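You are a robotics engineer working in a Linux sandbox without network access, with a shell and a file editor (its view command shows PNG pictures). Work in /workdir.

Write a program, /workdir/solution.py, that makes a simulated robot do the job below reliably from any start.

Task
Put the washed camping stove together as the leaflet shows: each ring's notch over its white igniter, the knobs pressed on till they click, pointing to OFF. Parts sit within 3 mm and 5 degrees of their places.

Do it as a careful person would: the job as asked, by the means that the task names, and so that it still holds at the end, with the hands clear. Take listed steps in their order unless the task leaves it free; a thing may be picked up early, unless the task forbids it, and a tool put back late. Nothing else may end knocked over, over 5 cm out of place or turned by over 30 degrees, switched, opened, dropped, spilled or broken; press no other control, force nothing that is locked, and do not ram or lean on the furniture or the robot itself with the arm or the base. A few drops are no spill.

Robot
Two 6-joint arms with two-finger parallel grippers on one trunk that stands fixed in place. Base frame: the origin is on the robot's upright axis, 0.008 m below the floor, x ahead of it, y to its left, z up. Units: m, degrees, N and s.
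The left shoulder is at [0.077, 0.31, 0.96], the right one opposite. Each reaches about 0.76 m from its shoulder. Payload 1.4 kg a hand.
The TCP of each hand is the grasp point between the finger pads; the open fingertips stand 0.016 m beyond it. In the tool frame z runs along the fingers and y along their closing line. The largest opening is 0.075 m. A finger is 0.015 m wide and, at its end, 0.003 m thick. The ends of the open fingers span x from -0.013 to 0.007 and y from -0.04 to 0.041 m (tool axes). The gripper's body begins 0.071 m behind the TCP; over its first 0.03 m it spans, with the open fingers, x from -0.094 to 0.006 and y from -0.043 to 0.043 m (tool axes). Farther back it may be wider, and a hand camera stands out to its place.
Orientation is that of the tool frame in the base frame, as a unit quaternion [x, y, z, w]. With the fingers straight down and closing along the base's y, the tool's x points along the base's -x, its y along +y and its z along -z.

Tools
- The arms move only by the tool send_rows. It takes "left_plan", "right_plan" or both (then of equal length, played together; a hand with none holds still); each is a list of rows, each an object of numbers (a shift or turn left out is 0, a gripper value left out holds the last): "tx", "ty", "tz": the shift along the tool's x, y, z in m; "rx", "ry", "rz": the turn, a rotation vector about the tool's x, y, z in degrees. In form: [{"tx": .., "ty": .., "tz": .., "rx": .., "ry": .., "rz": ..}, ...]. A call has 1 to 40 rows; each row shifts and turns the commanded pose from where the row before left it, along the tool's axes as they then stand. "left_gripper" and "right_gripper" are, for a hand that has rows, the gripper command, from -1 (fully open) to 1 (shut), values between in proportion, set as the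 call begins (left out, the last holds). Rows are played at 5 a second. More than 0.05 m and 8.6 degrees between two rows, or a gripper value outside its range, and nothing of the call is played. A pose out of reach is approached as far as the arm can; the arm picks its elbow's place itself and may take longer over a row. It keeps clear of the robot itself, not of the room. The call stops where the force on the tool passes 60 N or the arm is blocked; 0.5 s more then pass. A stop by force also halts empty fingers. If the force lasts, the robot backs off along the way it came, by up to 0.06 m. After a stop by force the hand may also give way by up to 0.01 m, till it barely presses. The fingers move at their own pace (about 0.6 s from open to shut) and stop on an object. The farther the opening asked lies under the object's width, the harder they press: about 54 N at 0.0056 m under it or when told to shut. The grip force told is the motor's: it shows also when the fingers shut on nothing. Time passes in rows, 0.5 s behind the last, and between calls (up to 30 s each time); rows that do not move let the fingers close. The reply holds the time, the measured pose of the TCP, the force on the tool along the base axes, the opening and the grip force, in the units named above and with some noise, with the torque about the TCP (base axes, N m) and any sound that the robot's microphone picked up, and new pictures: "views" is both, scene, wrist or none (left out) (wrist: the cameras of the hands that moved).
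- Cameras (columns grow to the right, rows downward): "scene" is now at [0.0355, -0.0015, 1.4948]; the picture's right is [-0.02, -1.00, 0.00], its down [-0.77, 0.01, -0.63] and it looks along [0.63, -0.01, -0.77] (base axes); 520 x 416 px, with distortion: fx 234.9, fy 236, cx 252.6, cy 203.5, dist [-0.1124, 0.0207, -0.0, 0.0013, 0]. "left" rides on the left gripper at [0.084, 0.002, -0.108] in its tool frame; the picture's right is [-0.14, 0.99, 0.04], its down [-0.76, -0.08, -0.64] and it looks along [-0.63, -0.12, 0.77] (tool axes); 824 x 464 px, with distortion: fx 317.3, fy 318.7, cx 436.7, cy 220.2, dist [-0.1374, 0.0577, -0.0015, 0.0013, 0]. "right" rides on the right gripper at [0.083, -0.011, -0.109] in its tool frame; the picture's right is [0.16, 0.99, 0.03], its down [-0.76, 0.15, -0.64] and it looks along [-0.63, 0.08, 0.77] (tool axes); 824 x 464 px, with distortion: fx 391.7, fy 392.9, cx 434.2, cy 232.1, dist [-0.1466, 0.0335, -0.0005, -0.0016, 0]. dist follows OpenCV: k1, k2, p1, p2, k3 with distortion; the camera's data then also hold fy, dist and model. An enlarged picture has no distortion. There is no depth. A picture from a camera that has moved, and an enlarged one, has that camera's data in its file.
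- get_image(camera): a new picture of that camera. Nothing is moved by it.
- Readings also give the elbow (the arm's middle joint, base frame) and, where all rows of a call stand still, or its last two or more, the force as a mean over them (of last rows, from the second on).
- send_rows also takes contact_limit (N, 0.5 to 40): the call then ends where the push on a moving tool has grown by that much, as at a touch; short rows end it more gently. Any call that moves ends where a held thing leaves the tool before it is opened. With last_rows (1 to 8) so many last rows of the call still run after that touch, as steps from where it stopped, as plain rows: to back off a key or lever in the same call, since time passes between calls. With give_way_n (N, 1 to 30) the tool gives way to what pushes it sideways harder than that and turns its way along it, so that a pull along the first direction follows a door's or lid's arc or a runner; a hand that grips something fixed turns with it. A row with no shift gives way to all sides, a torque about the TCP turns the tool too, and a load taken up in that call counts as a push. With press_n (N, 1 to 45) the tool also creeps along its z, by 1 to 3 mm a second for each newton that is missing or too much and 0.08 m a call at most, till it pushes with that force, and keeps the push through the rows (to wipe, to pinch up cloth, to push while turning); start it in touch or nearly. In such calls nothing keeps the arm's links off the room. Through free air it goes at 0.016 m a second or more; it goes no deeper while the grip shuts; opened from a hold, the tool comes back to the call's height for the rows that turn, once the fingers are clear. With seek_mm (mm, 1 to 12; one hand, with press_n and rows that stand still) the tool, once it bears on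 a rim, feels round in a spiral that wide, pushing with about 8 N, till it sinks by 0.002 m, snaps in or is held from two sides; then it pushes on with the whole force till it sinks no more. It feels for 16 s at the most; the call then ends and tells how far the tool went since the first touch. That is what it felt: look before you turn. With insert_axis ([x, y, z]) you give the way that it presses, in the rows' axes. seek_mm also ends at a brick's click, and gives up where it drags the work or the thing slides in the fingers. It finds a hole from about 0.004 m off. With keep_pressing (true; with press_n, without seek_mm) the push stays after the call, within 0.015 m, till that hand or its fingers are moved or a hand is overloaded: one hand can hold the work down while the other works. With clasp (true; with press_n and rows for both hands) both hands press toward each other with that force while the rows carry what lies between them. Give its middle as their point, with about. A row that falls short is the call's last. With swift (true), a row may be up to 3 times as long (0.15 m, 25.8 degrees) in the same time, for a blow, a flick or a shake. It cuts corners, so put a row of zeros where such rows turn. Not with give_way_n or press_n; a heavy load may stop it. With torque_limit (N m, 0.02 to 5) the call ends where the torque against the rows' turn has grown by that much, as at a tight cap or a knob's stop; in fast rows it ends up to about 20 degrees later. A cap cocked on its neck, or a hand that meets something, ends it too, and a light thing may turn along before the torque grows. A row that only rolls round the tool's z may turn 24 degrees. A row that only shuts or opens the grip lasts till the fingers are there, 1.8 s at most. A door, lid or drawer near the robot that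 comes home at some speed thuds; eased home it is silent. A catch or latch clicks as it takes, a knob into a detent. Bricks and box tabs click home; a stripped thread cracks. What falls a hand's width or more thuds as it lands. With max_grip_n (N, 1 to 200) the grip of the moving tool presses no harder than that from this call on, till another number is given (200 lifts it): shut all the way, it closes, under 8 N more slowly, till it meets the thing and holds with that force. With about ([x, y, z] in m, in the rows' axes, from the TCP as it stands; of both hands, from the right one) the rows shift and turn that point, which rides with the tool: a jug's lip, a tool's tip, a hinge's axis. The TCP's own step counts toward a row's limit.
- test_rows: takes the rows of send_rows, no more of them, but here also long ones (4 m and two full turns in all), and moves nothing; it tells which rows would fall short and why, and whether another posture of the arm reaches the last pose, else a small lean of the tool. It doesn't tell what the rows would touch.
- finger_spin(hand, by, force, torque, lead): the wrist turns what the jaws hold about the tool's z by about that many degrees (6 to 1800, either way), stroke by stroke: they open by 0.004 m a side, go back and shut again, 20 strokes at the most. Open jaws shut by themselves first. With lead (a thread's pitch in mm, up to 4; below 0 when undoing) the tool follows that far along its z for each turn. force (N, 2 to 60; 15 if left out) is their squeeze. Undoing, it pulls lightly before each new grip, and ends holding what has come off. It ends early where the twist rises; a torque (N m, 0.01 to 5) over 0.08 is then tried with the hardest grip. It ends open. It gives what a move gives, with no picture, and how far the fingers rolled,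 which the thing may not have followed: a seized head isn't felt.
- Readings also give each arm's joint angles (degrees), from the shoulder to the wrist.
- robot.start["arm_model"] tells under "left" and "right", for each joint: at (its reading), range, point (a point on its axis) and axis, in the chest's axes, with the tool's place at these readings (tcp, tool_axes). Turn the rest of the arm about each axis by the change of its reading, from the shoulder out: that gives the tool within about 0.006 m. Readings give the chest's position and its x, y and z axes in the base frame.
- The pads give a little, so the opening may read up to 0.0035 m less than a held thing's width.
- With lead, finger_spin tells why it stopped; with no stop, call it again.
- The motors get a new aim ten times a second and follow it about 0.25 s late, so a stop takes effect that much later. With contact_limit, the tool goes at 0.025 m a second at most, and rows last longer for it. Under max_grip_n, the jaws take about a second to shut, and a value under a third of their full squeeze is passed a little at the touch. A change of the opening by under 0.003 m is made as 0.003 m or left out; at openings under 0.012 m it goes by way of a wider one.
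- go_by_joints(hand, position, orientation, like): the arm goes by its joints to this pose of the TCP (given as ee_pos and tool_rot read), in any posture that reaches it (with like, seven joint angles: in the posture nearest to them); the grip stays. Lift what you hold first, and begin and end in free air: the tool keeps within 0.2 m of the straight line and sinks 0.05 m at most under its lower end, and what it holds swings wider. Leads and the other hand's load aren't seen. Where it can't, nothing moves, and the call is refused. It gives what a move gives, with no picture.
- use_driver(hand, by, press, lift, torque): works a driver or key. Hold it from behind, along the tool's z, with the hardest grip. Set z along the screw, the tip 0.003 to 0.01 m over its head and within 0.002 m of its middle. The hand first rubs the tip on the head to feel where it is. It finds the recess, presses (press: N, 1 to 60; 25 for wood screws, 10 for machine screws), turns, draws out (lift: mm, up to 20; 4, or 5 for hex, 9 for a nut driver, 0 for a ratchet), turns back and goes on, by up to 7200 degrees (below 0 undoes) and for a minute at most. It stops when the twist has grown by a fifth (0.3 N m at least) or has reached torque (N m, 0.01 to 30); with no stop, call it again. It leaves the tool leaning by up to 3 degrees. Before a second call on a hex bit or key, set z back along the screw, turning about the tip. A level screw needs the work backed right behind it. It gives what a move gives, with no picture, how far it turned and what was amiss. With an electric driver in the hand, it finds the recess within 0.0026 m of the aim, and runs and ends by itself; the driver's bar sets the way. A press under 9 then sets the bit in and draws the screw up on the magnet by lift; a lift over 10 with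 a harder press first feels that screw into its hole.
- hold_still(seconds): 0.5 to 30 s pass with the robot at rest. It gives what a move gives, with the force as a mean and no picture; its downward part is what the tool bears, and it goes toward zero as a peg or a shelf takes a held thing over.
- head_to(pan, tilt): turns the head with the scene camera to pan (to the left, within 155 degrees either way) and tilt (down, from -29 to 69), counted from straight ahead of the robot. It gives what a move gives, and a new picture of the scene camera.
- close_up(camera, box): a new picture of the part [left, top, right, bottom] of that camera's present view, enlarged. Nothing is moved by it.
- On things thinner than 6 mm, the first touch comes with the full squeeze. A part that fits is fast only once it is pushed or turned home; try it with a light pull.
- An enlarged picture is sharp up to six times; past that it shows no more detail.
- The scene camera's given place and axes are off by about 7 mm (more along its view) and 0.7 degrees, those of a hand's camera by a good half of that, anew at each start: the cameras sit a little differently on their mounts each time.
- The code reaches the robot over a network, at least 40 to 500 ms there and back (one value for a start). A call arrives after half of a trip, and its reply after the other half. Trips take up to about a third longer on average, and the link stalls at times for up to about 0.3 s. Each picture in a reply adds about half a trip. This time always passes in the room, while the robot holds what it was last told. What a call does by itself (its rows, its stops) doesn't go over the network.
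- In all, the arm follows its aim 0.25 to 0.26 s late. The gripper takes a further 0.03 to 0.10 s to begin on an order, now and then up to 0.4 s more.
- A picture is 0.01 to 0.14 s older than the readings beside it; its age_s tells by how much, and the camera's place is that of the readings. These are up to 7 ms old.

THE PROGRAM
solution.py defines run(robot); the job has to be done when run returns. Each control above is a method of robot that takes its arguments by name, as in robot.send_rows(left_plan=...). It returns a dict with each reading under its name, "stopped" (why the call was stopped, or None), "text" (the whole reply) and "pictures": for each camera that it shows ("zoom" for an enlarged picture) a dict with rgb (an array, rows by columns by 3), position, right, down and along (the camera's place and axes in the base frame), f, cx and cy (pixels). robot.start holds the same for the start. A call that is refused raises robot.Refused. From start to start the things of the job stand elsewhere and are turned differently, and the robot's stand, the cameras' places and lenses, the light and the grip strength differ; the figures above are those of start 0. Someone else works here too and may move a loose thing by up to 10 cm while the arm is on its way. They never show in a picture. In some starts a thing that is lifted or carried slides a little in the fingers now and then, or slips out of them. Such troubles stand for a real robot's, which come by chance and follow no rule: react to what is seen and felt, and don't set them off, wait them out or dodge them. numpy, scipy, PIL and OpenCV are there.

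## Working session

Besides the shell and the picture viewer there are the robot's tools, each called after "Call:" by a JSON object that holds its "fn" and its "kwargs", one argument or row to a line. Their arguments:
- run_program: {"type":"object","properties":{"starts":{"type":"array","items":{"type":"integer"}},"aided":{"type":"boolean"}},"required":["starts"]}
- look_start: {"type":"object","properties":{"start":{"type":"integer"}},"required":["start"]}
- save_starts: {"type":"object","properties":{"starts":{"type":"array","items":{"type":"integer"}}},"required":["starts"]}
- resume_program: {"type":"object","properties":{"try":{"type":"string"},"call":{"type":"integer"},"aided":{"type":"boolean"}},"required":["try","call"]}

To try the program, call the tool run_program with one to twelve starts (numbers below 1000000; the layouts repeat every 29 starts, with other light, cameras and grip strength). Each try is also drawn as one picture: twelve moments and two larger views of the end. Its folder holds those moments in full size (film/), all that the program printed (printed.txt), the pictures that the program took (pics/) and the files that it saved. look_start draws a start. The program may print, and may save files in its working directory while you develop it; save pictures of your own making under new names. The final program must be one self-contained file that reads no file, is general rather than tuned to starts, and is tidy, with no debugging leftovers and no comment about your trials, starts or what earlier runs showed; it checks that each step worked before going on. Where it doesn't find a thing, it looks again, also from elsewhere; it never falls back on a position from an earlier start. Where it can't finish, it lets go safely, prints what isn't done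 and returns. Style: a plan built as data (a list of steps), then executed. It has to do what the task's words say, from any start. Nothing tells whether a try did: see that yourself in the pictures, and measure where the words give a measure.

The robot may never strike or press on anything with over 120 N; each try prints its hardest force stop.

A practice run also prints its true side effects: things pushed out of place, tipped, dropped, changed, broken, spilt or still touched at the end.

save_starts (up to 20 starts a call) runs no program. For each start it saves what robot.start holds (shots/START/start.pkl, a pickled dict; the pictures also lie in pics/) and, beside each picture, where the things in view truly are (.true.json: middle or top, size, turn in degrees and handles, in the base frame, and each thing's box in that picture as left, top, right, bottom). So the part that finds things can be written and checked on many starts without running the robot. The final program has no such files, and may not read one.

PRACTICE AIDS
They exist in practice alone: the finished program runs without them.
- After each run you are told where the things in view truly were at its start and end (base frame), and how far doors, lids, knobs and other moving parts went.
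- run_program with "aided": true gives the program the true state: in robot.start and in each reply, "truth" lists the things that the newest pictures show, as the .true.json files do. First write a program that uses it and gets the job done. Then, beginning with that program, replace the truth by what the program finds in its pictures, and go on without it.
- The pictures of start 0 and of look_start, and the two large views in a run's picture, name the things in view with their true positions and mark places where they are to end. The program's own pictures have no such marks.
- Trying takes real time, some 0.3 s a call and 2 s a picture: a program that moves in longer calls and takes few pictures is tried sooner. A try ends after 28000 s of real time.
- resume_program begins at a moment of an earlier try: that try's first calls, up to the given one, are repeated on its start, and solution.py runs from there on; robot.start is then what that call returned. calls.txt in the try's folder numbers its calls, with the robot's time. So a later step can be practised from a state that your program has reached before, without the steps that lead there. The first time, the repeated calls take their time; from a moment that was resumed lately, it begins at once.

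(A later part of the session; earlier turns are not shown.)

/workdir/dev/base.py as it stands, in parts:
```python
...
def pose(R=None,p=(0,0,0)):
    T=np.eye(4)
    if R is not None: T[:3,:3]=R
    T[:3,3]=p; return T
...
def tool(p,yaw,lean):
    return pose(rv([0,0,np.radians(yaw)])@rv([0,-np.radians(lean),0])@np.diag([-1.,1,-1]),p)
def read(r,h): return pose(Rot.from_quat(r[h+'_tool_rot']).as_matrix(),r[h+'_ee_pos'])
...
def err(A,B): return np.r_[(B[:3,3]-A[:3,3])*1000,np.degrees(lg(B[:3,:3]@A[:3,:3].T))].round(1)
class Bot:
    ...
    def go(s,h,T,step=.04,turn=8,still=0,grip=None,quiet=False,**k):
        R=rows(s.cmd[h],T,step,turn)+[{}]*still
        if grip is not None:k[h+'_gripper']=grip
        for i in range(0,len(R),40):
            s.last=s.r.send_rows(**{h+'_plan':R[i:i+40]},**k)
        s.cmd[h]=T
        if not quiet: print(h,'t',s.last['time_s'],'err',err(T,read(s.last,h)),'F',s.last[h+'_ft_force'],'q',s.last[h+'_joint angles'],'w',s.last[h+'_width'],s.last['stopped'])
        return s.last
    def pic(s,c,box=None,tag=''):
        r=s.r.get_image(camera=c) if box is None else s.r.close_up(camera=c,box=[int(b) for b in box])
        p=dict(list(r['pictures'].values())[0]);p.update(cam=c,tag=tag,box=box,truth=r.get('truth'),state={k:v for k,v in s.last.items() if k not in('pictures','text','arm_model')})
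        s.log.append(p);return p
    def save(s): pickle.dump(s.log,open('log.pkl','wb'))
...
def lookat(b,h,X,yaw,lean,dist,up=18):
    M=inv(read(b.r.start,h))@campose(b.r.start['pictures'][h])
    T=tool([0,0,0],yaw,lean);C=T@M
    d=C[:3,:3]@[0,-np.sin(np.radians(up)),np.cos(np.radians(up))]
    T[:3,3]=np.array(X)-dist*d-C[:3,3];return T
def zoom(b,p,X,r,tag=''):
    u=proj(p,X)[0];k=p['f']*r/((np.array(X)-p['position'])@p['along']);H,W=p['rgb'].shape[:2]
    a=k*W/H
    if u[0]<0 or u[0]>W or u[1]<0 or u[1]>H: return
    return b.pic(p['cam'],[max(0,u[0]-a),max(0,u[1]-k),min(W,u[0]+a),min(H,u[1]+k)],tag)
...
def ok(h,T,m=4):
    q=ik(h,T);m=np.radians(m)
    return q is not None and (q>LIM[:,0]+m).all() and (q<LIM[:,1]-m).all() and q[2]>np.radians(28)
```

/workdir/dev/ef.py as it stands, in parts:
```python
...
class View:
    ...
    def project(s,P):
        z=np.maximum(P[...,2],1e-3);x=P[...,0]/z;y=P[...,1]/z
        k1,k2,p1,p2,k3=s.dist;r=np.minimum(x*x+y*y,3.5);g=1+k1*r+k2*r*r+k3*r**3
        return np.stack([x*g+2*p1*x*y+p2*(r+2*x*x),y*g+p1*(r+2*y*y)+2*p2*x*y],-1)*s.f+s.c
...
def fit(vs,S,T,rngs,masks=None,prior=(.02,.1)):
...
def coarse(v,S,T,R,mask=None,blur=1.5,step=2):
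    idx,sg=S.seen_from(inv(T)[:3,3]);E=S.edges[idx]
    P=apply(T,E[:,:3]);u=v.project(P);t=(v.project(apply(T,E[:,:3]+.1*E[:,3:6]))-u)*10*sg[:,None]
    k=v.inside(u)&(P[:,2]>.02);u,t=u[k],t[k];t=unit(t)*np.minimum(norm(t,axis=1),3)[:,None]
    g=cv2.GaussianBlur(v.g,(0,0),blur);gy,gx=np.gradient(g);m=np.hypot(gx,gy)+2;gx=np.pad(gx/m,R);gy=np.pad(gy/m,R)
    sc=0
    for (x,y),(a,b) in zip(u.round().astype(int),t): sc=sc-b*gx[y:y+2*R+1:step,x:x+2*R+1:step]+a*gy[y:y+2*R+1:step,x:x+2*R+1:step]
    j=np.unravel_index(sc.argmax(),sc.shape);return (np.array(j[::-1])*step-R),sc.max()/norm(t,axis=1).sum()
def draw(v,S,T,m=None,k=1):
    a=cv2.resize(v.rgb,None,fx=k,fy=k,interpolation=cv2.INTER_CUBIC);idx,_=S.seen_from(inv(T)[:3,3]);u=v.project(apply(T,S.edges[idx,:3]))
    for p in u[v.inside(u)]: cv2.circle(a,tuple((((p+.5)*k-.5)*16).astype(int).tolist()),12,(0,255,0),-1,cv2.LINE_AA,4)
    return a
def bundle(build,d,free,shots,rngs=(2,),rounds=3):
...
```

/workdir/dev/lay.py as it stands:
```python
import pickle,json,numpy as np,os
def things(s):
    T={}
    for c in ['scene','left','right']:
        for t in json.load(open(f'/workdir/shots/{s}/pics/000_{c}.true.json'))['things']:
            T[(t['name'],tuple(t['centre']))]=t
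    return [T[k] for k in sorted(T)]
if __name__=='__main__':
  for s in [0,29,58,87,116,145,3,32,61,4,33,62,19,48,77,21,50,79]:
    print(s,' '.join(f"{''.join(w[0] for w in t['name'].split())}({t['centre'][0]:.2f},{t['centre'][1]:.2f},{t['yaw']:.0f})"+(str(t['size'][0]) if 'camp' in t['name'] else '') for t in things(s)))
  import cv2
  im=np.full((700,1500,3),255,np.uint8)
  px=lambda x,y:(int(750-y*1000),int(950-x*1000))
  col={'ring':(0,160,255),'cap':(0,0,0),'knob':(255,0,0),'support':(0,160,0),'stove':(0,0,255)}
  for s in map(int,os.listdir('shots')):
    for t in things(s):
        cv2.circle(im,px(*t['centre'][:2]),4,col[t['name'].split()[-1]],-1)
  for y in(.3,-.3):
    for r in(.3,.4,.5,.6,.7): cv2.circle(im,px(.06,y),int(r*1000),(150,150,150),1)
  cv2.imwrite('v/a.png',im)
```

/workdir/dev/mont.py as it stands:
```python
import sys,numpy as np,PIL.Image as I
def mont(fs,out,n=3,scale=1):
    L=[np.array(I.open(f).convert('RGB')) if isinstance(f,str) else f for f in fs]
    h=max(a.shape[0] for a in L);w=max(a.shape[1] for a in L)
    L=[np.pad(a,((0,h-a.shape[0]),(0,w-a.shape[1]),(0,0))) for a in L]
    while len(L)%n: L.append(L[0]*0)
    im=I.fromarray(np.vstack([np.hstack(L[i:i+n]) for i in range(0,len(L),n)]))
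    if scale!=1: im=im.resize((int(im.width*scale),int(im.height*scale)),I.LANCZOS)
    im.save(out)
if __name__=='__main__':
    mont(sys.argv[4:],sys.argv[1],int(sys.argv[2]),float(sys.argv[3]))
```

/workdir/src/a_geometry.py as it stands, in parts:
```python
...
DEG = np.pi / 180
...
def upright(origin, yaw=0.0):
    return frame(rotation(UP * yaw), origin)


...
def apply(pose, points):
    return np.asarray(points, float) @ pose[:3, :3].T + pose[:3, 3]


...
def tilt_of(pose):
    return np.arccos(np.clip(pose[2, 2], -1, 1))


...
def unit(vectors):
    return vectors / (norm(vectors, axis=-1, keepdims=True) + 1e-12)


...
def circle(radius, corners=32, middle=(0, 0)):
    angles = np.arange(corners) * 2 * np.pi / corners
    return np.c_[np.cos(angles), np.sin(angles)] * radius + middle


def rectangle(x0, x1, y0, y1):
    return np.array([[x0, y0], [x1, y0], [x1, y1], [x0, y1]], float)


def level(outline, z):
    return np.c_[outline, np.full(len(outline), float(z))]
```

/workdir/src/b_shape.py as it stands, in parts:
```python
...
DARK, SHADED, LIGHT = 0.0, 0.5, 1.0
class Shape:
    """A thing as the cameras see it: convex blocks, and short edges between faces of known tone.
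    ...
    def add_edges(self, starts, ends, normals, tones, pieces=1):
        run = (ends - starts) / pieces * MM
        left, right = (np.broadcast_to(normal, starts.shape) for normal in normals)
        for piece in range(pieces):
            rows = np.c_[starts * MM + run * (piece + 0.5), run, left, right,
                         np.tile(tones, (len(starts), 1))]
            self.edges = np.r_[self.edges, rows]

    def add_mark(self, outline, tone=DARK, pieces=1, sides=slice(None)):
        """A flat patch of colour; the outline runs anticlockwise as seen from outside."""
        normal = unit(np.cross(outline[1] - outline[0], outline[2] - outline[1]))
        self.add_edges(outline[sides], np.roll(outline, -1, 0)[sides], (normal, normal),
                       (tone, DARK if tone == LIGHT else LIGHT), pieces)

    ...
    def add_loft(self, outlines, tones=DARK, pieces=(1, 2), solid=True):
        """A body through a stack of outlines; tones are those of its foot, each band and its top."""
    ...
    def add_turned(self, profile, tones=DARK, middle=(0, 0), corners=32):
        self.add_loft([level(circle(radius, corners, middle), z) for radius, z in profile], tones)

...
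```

View /workdir/v/a.png

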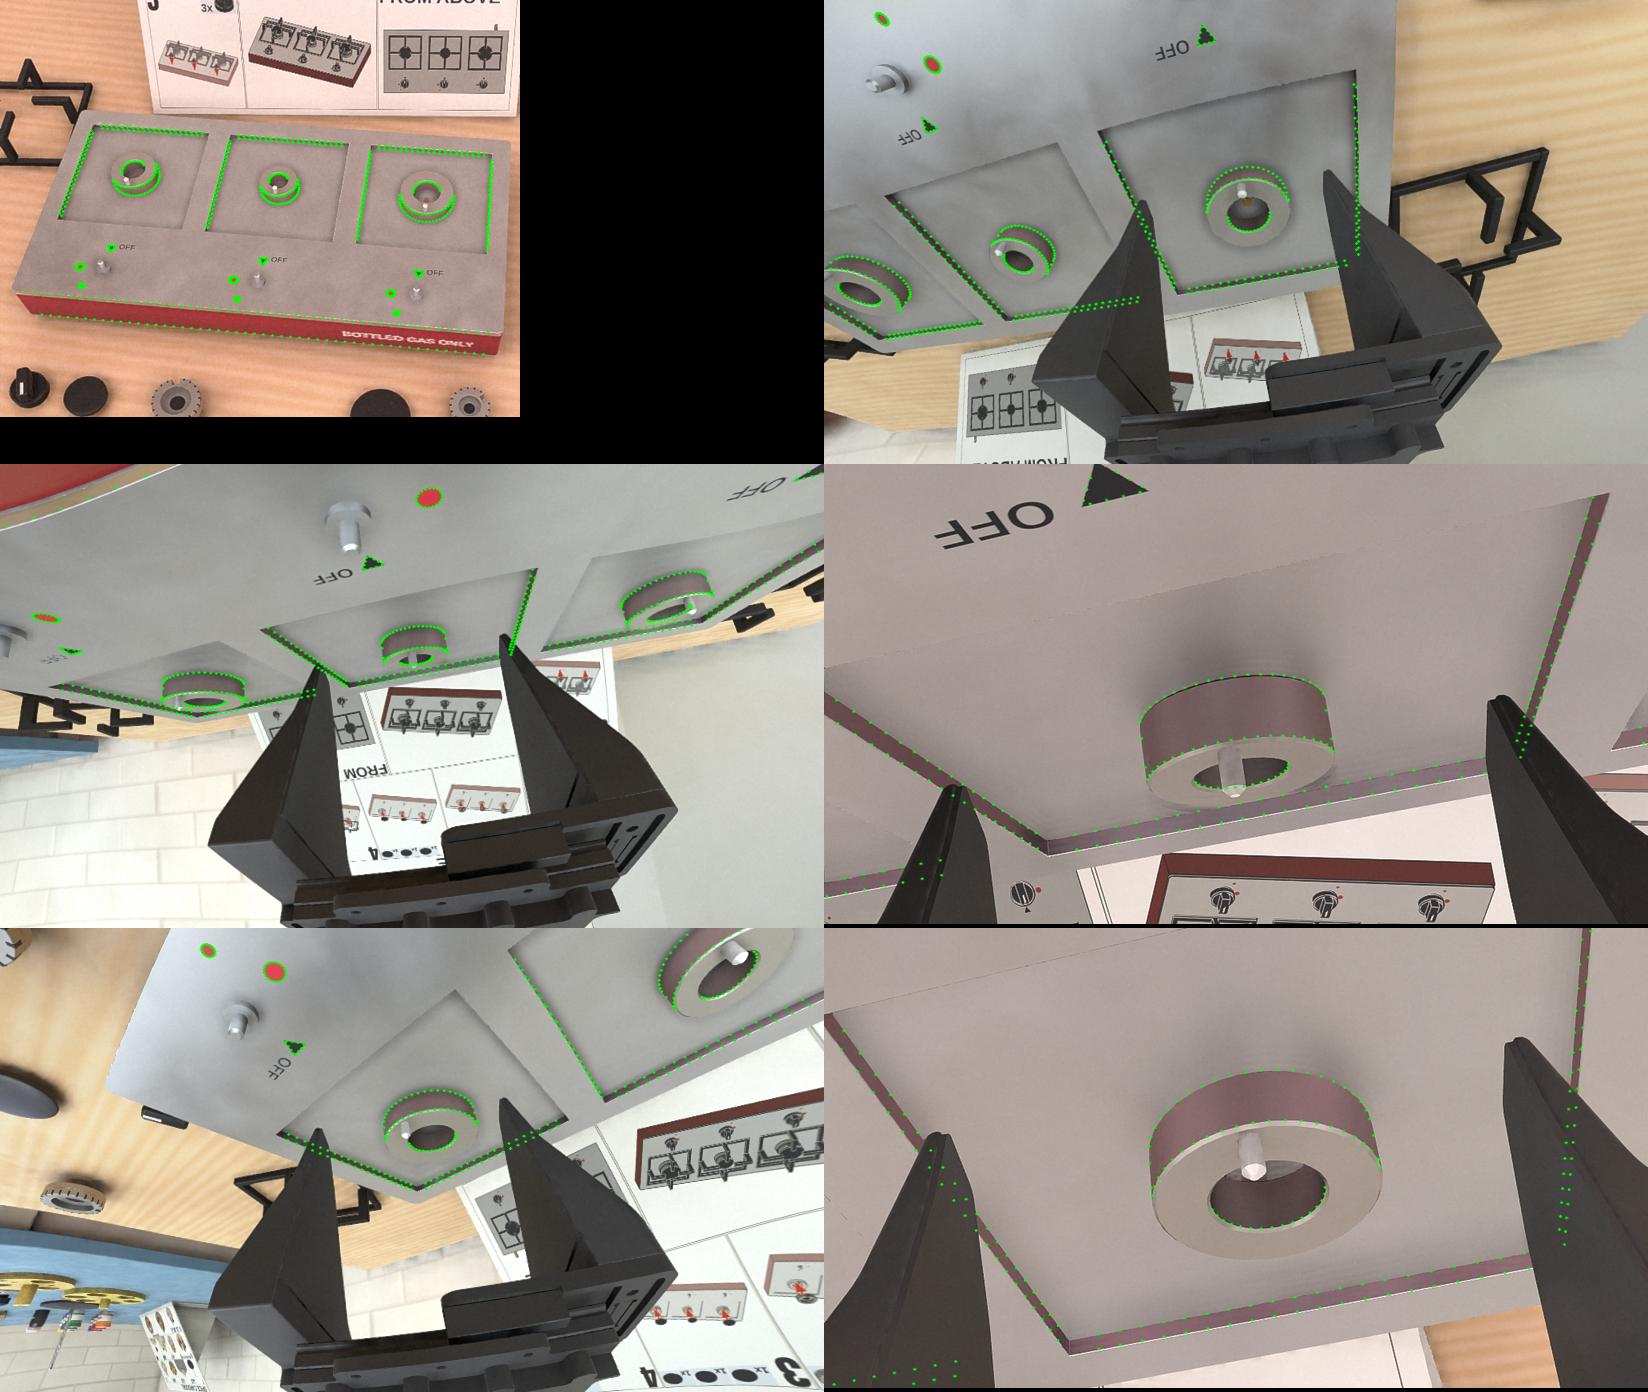

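```bash
cd /workdir; cat > solution.py <<'E'
import sys,os; sys.path.insert(0,'/workdir/dev')
from base import *
from lay import things
def run(robot):
    b=Bot(robot);h='left'
    Th=things(25);st=Th[0];s=st['size'][0]/.48
    b.go('right',tool([.2,-.55,1.0],-60,0),quiet=True)
    def view(X,yaw,lean,dist,zmin,up=10):
        for l in range(lean,70,3):
            T=lookat(b,h,X,yaw,l,dist,up);T[2,3]=max(T[2,3],zmin)
            if ok(h,T): break
        else: print('no');return
        if np.abs(err(b.cmd[h],read(b.last,h))).max()>9: b.cmd[h]=read(b.last,h);print('resync')
        b.go(h,T,still=2,quiet=True);return b.pic(h)
    for X,yaw,lean,d in[([.42,.23,.79],0,10,.25),([.42,.2,.79],-30,20,.22),([.42,.3,.79],20,20,.2),([.44,.08,.79],-30,30,.19),([.44,.08,.79],-50,40,.17)]:
        p=view(X,yaw,lean,d,.85)
        if p:p['tag']='front';zoom(b,p,X,.06,'spindle')
    for t in Th[1:]:
        if -.2<t['centre'][1]<.1 and t['centre'][0]<.4:
            for yaw,lean in[(-45,30),(-40,48),(-60,52)]:
                p=view(t['centre'],yaw,lean,.17,.80)
                if p: zoom(b,p,t['centre'],.04,t['name'])
    b.go(h,tool([.35,.2,1.0],-40,30),quiet=True)
    for yaw in(0,35,70,105,140,-35,-65):
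        b.go('right',tool([.36,-.08,.98],yaw,0),quiet=True,grip=-1)
        X=(b.cmd['right']@[-.025,0,-.04,1])[:3]
        for lean in(50,25):
            p=view(X,-55,lean,.33,.85,15)
            if p:zoom(b,p,X,.09,'finger')
    b.go(h,tool([.35,.3,.9],0,10),quiet=True)
    for g in(-1,-.5,0,.5,.8,1):
        b.go(h,b.cmd[h],grip=g);p=b.pic(h,tag='own');zoom(b,p,b.cmd[h][:3,3],.035,'ownz')
    b.save()
E
```

```text
(no output)
```

Call:
{"fn": "run_program", "kwargs": {
  "starts": [25],
  "aided": true
}}

```text
start 25: the program ran to its end; ended at 97 s after 121 calls; force stops 0; side effects: none; picture: runs/009_start25/film.png
truly, at the start (base frame, m): medium burner ring middle [0.304, 0.278, 0.751], turned 107.0 degrees; medium burner cap middle [0.371, -0.15, 0.744], turned 135.0 degrees; pan support middle [0.385, 0.615, 0.761], turned 179.0 degrees; small burner ring middle [0.347, -0.003, 0.751], turned 39.0 degrees; small burner cap middle [0.3, 0.374, 0.744], turned -79.0 degrees; pan support middle [0.639, 0.578, 0.761], turned 98.0 degrees; large burner ring middle [0.438, -0.302, 0.751], turned 88.0 degrees; large burner cap middle [0.328, 0.081, 0.744], turned -45.0 degrees; pan support middle [0.648, -0.145, 0.761], turned -27.0 degrees; stove knob middle [0.298, 0.434, 0.751], turned 113.0 degrees; stove knob middle [0.319, -0.109, 0.751], turned 71.0 degrees; stove knob middle [0.457, -0.081, 0.751], turned 104.0 degrees; camping stove middle [0.529, 0.23, 0.776], turned -86.0 degrees
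truly, at the end (base frame, m): medium burner ring middle [0.304, 0.278, 0.751], turned 107.0 degrees; medium burner cap middle [0.371, -0.15, 0.744], turned 135.0 degrees; pan support middle [0.385, 0.615, 0.761], turned 179.0 degrees; small burner ring middle [0.347, -0.003, 0.751], turned 39.0 degrees; small burner cap middle [0.3, 0.374, 0.744], turned -79.0 degrees; pan support middle [0.639, 0.578, 0.761], turned 98.0 degrees; large burner ring middle [0.438, -0.302, 0.751], turned 88.0 degrees; large burner cap middle [0.328, 0.081, 0.744], turned -45.0 degrees; pan support middle [0.648, -0.145, 0.761], turned -27.0 degrees; stove knob middle [0.298, 0.434, 0.751], turned 113.0 degrees; stove knob middle [0.319, -0.109, 0.751], turned 71.0 degrees; stove knob middle [0.457, -0.081, 0.751], turned 104.0 degrees; camping stove middle [0.529, 0.23, 0.776], turned -86.0 degrees
left t 89.9 err [ 1.6 -1.1  2.6 -0.1 -0.6 -0.5] F [-0.2, -0.9, 0.7] q [0.2, 6.4, 0.0, 114.7, 48.2, 89.8, -0.3] w 0.075 None
left t 91.3 err [ 1.2  0.1  2.4 -0.2 -0.6 -0.4] F [0.0, 0.5, 0.8] q [-0.1, 6.4, 0.0, 114.8, 48.2, 89.8, -0.4] w 0.0561 None
left t 92.7 err [ 1.2  0.3  2.4 -0.2 -0.6 -0.1] F [-0.4, 0.4, 0.8] q [-0.2, 6.4, 0.0, 114.8, 48.2, 89.8, -0.3] w 0.038 None
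left t 94.0 err [ 1.2  0.1  2.4 -0.2 -0.6 -0.2] F [-0.6, -0.4, -0.2] q [-0.1, 6.5, 0.0, 114.8, 48.2, 89.7, -0.3] w 0.0189 None
left t 95.4 err [ 1.1  0.4  2.4 -0.2 -0.6 -0.1] F [-0.8, 0.0, 1.3] q [-0.2, 6.5, 0.0, 114.8, 48.2, 89.7, -0.3] w 0.008 None
left t 96.8 err [ 1.1  0.2  2.3 -0.2 -0.6 -0.2] F [0.0, 0.0, 0.3] q [-0.1, 6.5, 0.0, 114.8, 48.2, 89.7, -0.3] w 0.0 None
```

```bash
cd /workdir; python3 - <<'E'
import sys;sys.path.insert(0,'/workdir/dev')
from base import *;from mont import mont;import cv2
L=pickle.load(open('runs/009_start25/log.pkl','rb'))
def crop(i):
    a=L[i]['rgb'];H,W=a.shape[:2];a=a[:,(W-H)//2:(W+H)//2][::-1,::-1].copy();cv2.putText(a,str(i),(5,25),0,.9,(0,0,255),2);return a
sel=lambda f:[i for i,p in enumerate(L) if p['cam']=='left' and f(p['tag'])]
a=sel(lambda t:' ' in t)
mont([crop(i) for i in a[2::3]+a[4:5]+sel(lambda t:t=='finger')[::2]+sel(lambda t:t=='ownz')[-3::2]+sel(lambda t:t=='spindle')[-1:]],'v/a.png',5,.8)
E
```

```text
(no output)
```

View /workdir/v/a.png

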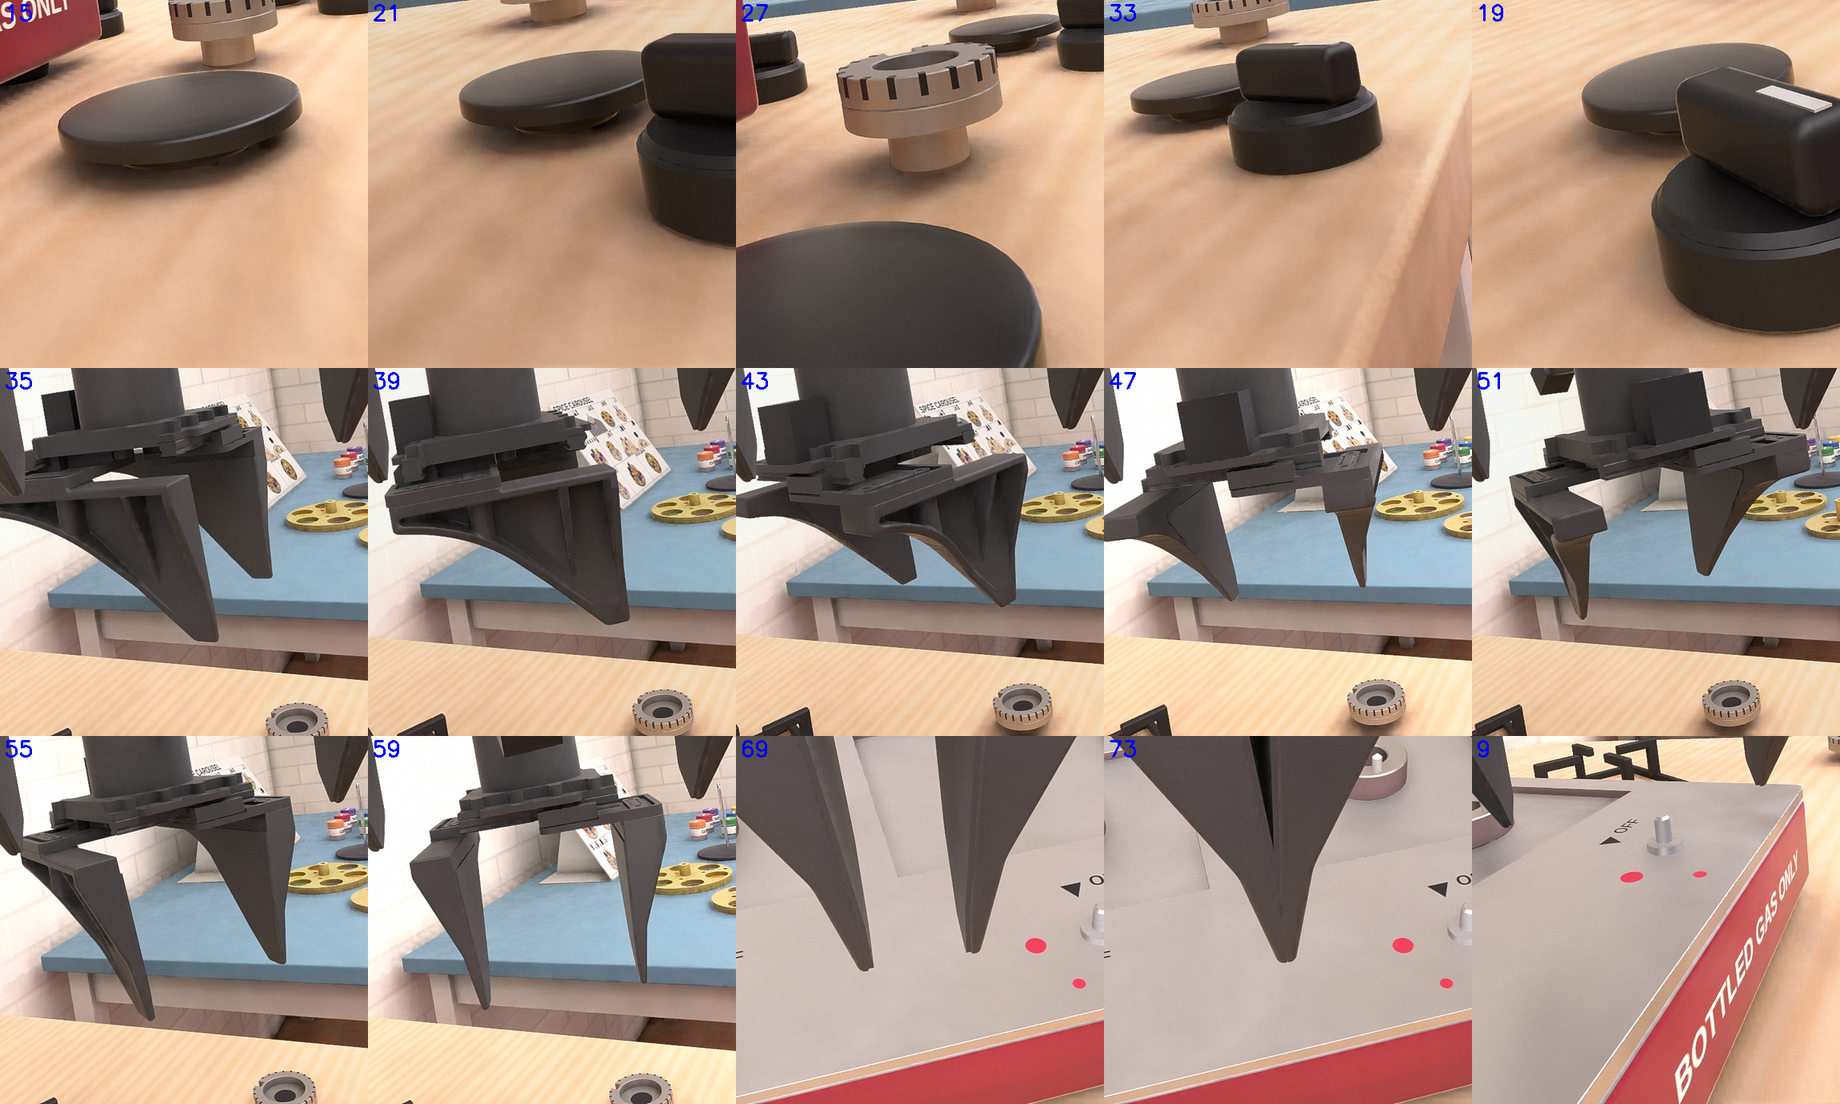

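```bash
cd /workdir; cat > solution.py <<'E'
import sys,os; sys.path.insert(0,'/workdir/dev')
from base import *
from lay import things
def run(robot):
    b=Bot(robot);h='right'
    Th=things(25)
    b.go('left',tool([.2,.55,1.0],60,0),quiet=True)
    def view(X,yaw,lean,dist,zmin,up=10):
        for l in range(lean,70,3):
            T=lookat(b,h,X,yaw,l,dist,up);T[2,3]=max(T[2,3],zmin)
            if ok(h,T): break
        else: print('no');return
        if np.abs(err(b.cmd[h],read(b.last,h))).max()>9: b.cmd[h]=read(b.last,h);print('resync')
        b.go(h,T,still=2,quiet=True);return b.pic(h)
    for t in Th[1:]:
        if t['centre'][1]<.1 and t['centre'][0]<.45:
            a=np.degrees(np.arctan2(t['centre'][1]+.3,t['centre'][0]-.06))
            for yaw,lean in[(0,-30),(50,0),(-20,30),(0,48)]:
                p=view(t['centre'],a+yaw,lean,.17,.82 if lean<40 else .80)
                if p: zoom(b,p,t['centre'],.045,t['name'])
    b.save()
E
```

```text
(no output)
```

Call:
{"fn": "run_program", "kwargs": {
  "starts": [25],
  "aided": true
}}

```text
start 25: the program ran to its end; ended at 60 s after 61 calls; force stops 0; side effects: none; picture: runs/010_start25/film.png
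truly, at the start (base frame, m): medium burner ring middle [0.304, 0.278, 0.751], turned 107.0 degrees; medium burner cap middle [0.371, -0.15, 0.744], turned 135.0 degrees; pan support middle [0.385, 0.615, 0.761], turned 179.0 degrees; small burner ring middle [0.347, -0.003, 0.751], turned 39.0 degrees; small burner cap middle [0.3, 0.374, 0.744], turned -79.0 degrees; pan support middle [0.639, 0.578, 0.761], turned 98.0 degrees; large burner ring middle [0.438, -0.302, 0.751], turned 88.0 degrees; large burner cap middle [0.328, 0.081, 0.744], turned -45.0 degrees; pan support middle [0.648, -0.145, 0.761], turned -27.0 degrees; stove knob middle [0.298, 0.434, 0.751], turned 113.0 degrees; stove knob middle [0.319, -0.109, 0.751], turned 71.0 degrees; stove knob middle [0.457, -0.081, 0.751], turned 104.0 degrees; camping stove middle [0.529, 0.23, 0.776], turned -86.0 degrees
truly, at the end (base frame, m): medium burner ring middle [0.304, 0.278, 0.751], turned 107.0 degrees; medium burner cap middle [0.371, -0.15, 0.744], turned 135.0 degrees; pan support middle [0.385, 0.615, 0.761], turned 179.0 degrees; small burner ring middle [0.347, -0.003, 0.751], turned 39.0 degrees; small burner cap middle [0.3, 0.374, 0.744], turned -79.0 degrees; pan support middle [0.639, 0.578, 0.761], turned 98.0 degrees; large burner ring middle [0.438, -0.302, 0.751], turned 88.0 degrees; large burner cap middle [0.328, 0.081, 0.744], turned -45.0 degrees; pan support middle [0.648, -0.145, 0.761], turned -27.0 degrees; stove knob middle [0.298, 0.434, 0.751], turned 113.0 degrees; stove knob middle [0.319, -0.109, 0.751], turned 71.0 degrees; stove knob middle [0.457, -0.081, 0.751], turned 104.0 degrees; camping stove middle [0.529, 0.23, 0.776], turned -86.0 degrees
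```

```bash
cd /workdir; cat >> dev/ef.py <<'E'
from lay import things
def partshots(name,w=(.4,.5,.1)):
    s=things(25)[0]['size'][0]/.48;out=[]
    for run in('008','009','010'):
        for i,p in enumerate(pickle.load(open(f'/workdir/runs/{run}_start25/log.pkl','rb'))):
            if p['tag']==name and p['cam']!='scene':
                v=View(p,w);c=[t for t in things(25) if t['name']==name]
                t=min(c,key=lambda t:norm(v.project(apply(inv(v.pose),t['centre']))-[412,232]))
                T=inv(v.pose)@upright([*t['centre'][:2],t['foot_top_z'][0]],t['yaw']*DEG);T[:3,3]/=s
                out.append(dict(v=[v],T=T,i=(run,i)))
    return out
def init(shots,S,prior=(.02,.05)):
    for sh in shots:
        v=sh['v'][0];best=[]
        for k in(.94,.96,.98,1,1.02,1.04):
            T=sh['T'].copy();T[:3,3]*=k;o,q=coarse(v,S,T,160,blur=3,step=3);T[:2,3]+=o/v.f*T[2,3];best.append((q,T))
        sh['T'],_,sh['q']=fit([v],S,max(best,key=lambda b:b[0])[1],[14,9,6,4],prior=prior)
def sq(a): H,W=a.shape[:2];return a[::-1,::-1][:,(W-H)//2-40:(W+H)//2+40]
E
cat > dev/m3.py <<'E'
from ef import *
ims=[]
for n,R in(('small',19),('medium',23),('large',27)):
    sh=partshots(n+' burner ring',(-1,0,1.5));sh=sorted(sh,key=lambda s:s['T'][:3,2]@unit(s['T'][:3,3]))[:1]
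    v=sh[0]['v'][0];ims.append(sq(v.rgb))
mont(ims,'v/a.png',3)
E
python3 dev/m3.py
```

```text
(no output)
```

View /workdir/v/a.png

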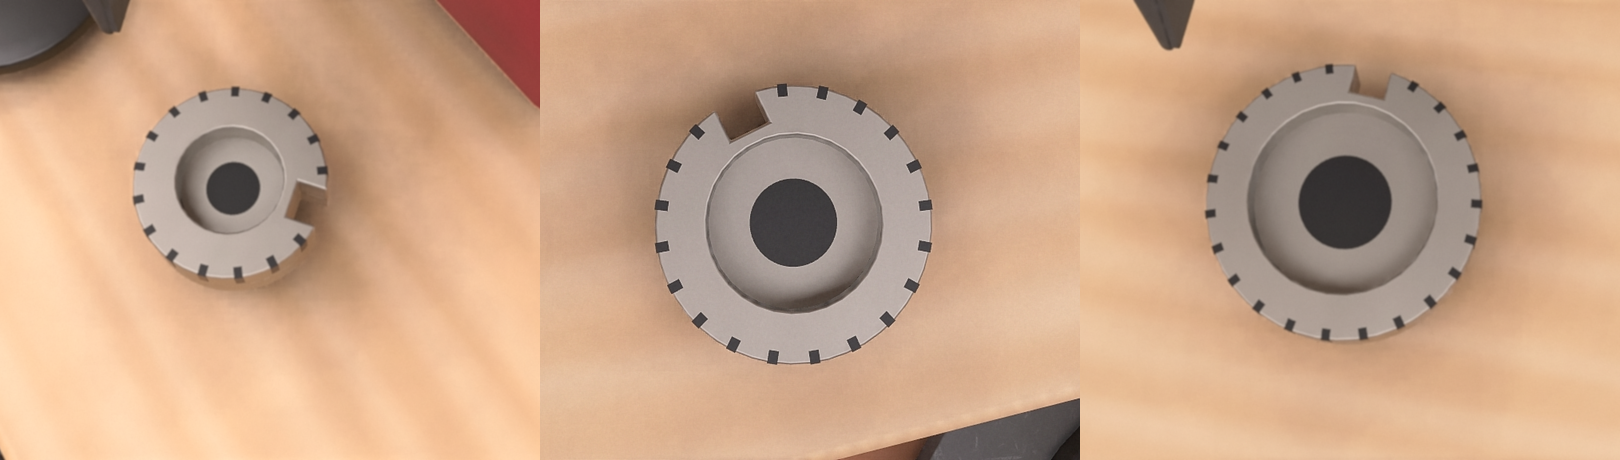

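```bash
cd /workdir; cat >> dev/models.py <<'E'
def RING(R): return dict(R=R,a0={19:22.5,23:19.5,27:18}[R],si=1.9,so=.1,sw=.8,sz=19.5,disc=R/2-4,dz=19,rec=R-8.3,recz=24.6,lowr=R+.1,lowz=11,sp=R/2-1.5,foot=0,top=25.05)
def ring(d):
    d=NS(**d);S=Shape();R=d.R
    for a in np.linspace(d.a0,360-d.a0,{19:16,23:19,27:22}[R]):
        F=upright([0,0,0],(a-90)*DEG)
        S.add_mark(apply(F,level(rectangle(R-d.si,R+d.so,-d.sw,d.sw),d.top)),sides=[0,2,3])
        S.add_mark(apply(F,[[R+d.so,-d.sw,d.sz],[R+d.so,d.sw,d.sz],[R+d.so,d.sw,d.top],[R+d.so,-d.sw,d.top]]),sides=[0,1,3],pieces=2)
    S.add_mark(level(circle(d.disc,32),d.dz))
    o=level(circle(d.rec,32),d.recz);n=-level(circle(1,32),0);S.add_edges(o,np.roll(o,-1,0),(n,n),(SHADED,LIGHT))
    o=level(circle(d.lowr,32),d.lowz);n=level(circle(1,32),0);S.add_edges(o,np.roll(o,-1,0),(n,n),(LIGHT,SHADED))
    return S
def CAP(R): return dict(R=R,z0=5,z1=9,r2=R-1,z2=9.8,r3=R*.6,z3=10.6,sp=R-11.5,foot=0)
def cap(d):
    d=NS(**d);S=Shape();S.add_turned([(d.R,d.z0),(d.R,d.z1),(d.r2,d.z2),(d.r3,d.z3),(1,11)],corners=48);S.add_turned([(d.sp,d.foot),(d.sp,d.z0+1)]);return S
KNOB=dict(R=18,z0=0,z1=10,r2=16.5,z2=12,bw=6,bl=17,bw2=4,bl2=15,zb=23,top=25,pw=1.6,p0=3,p1=15,pz=25.1)
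def knob(d):
    d=NS(**d);S=Shape();S.add_turned([(d.R,d.z0),(d.R,d.z1),(d.r2,d.z2)],corners=40)
    def oc(w,l,c): return np.array([[w,c-l],[w,l-c],[w-c,l],[c-w,l],[-w,l-c],[-w,c-l],[c-w,-l],[w-c,-l]])
    S.add_loft([level(oc(d.bw,d.bl,1.6),11),level(oc(d.bw,d.bl,1.6),d.zb),level(oc(d.bw2,d.bl2,1),d.top)],pieces=(4,4))
    S.add_mark(level(rectangle(-d.pw,d.pw,d.p0,d.p1),d.pz),LIGHT,4);return S
SUP=dict(o=64.5,i=58,h=7,t=2.5,po=64,pi=54,top=45,az=37,ai=24)
def sup(d):
    d=NS(**d);S=Shape()
    for k in range(4):
        F=upright([0,0,0],k*np.pi/2)
        for r,z0,z1,n in[(rectangle(d.i,d.o,-d.o,d.o),0.3,d.h,(16,1)),(rectangle(d.pi,d.po,-d.t,d.t),2,d.top,(1,8)),(rectangle(d.ai,d.po,-d.t,d.t),d.az,d.top,(6,2))]:
            S.add_loft([apply(F,level(r,z)) for z in(z0,z1)],pieces=n)
    return S
E
cat > dev/m3.py <<'E'
from ef import *
ims=[]
def go(name,f,d,fixed,show):
    print(name);sh=partshots(name);init(sh,f(d));sh=[s for s in sh if s['q']>.55]
    free=[k for k in d if k not in fixed]
    bundle(f,d,free,sh,(5,3),6);print([(np.degrees(tilt_of(s['v'][0].pose@s['T']))).round(1).item() for s in sh])
    for i in show: ims.append(sq(draw(sh[i]['v'][0],f(d),sh[i]['T'])))
for n,R in(('small',19),('medium',23),('large',27)):
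    go(n+' burner ring',ring,RING(R),('R','so','top','sp','foot'),[-1,2] if R==19 else [-1])
    go(n+' burner cap',cap,CAP(R+2),('R','r3','r2','z0'),[-1])
go('stove knob',knob,KNOB,('R','z0'),[2,-1,6]);go('pan support',sup,SUP,('o',),[1,3])
mont(ims,'v/a.png',4,.9)
E
python3 dev/m3.py
```

```text
small burner ring
{'R': 19, 'a0': 22.86, 'si': 1.93, 'so': 0.1, 'sw': 0.8, 'sz': 20.32, 'disc': 5.42, 'dz': 18.22, 'rec': 10.77, 'recz': 24.59, 'lowr': 18.47, 'lowz': 10.3, 'sp': 8.0, 'foot': 0, 'top': 25.05}
[0.08 0.03 0.01 0.05 0.02 0.04 0.03 0.05 0.11 0.21] [0.78 0.89 0.89 0.82]
[2.4, 0.8, 1.1, 3.3]
small burner cap
{'R': 21, 'z0': 5, 'z1': 9.01, 'r2': 20, 'z2': 9.8, 'r3': 12.6, 'z3': 10.6, 'sp': 9.5, 'foot': 0.0}
[0.25 0.29 1.83 1.83 1.83] [1.   1.   0.96 0.94 0.89]
[1.7, 2.5, 2.1, 2.0, 2.4]
medium burner ring
{'R': 23, 'a0': 20.87, 'si': 1.99, 'so': 0.1, 'sw': 0.83, 'sz': 20.34, 'disc': 7.5, 'dz': 18.26, 'rec': 14.85, 'recz': 24.57, 'lowr': 21.6, 'lowz': 10.32, 'sp': 10.0, 'foot': 0, 'top': 25.05}
[0.07 0.05 0.01 0.07 0.02 0.05 0.04 0.06 0.31 0.33] [1.   1.   0.87]
[2.5, 1.9, 2.7]
medium burner cap
{'R': 25, 'z0': 5, 'z1': 9.15, 'r2': 24, 'z2': 9.94, 'r3': 15.0, 'z3': 10.6, 'sp': 13.52, 'foot': 0.13}
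[0.1  0.12 1.83 0.25 0.13] [0.98 0.69 0.64 1.   0.9  0.96 0.84]
[2.6, 2.4, 2.1, 1.8, 0.6, 2.9, 3.7]
large burner ring
{'R': 27, 'a0': 19.64, 'si': 1.78, 'so': 0.1, 'sw': 0.78, 'sz': 19.71, 'disc': 9.5, 'dz': 18.18, 'rec': 18.91, 'recz': 24.46, 'lowr': 27.12, 'lowz': 11.99, 'sp': 12.0, 'foot': 0, 'top': 25.05}
[0.07 0.03 0.01 0.18 0.02 0.09 0.05 0.16 0.12 0.48] [0.88 0.94]
[1.6, 0.5]
large burner cap
{'R': 29, 'z0': 5, 'z1': 9.19, 'r2': 28, 'z2': 9.92, 'r3': 17.4, 'z3': 10.6, 'sp': 18.15, 'foot': 0.41}
[0.11 0.13 1.83 0.7  0.29] [0.98 0.76 0.77 0.9  0.83 0.93]
[2.1, 1.8, 1.2, 1.1, 1.3, 3.6]
stove knob
{'R': 18, 'z0': 0, 'z1': 9.98, 'r2': 15.6, 'z2': 12.54, 'bw': 5.69, 'bl': 16.71, 'bw2': 4.36, 'bl2': 14.62, 'zb': 22.67, 'top': 24.57, 'pw': 1.53, 'p0': 3.1, 'p1': 15.51, 'pz': 25.06}
[0.1  0.4  0.37 0.03 0.03 0.1  0.13 0.09 0.11 0.02 0.05 0.04 0.06] [0.66 0.66 0.78 0.76 0.83 0.75 0.7  0.55]
[3.1, 3.6, 0.7, 0.6, 2.7, 3.6, 3.7, 5.1]
pan support
{'o': 64.5, 'i': 57.97, 'h': 7.02, 't': 3.77, 'po': 64.28, 'pi': 54.34, 'top': 44.33, 'az': 36.39, 'ai': 21.66}
[0.03 0.05 0.02 0.02 0.03 0.05 0.05 0.07] [0.82 0.81 0.78 0.81]
[2.4, 2.5, 2.5, 2.4]
```

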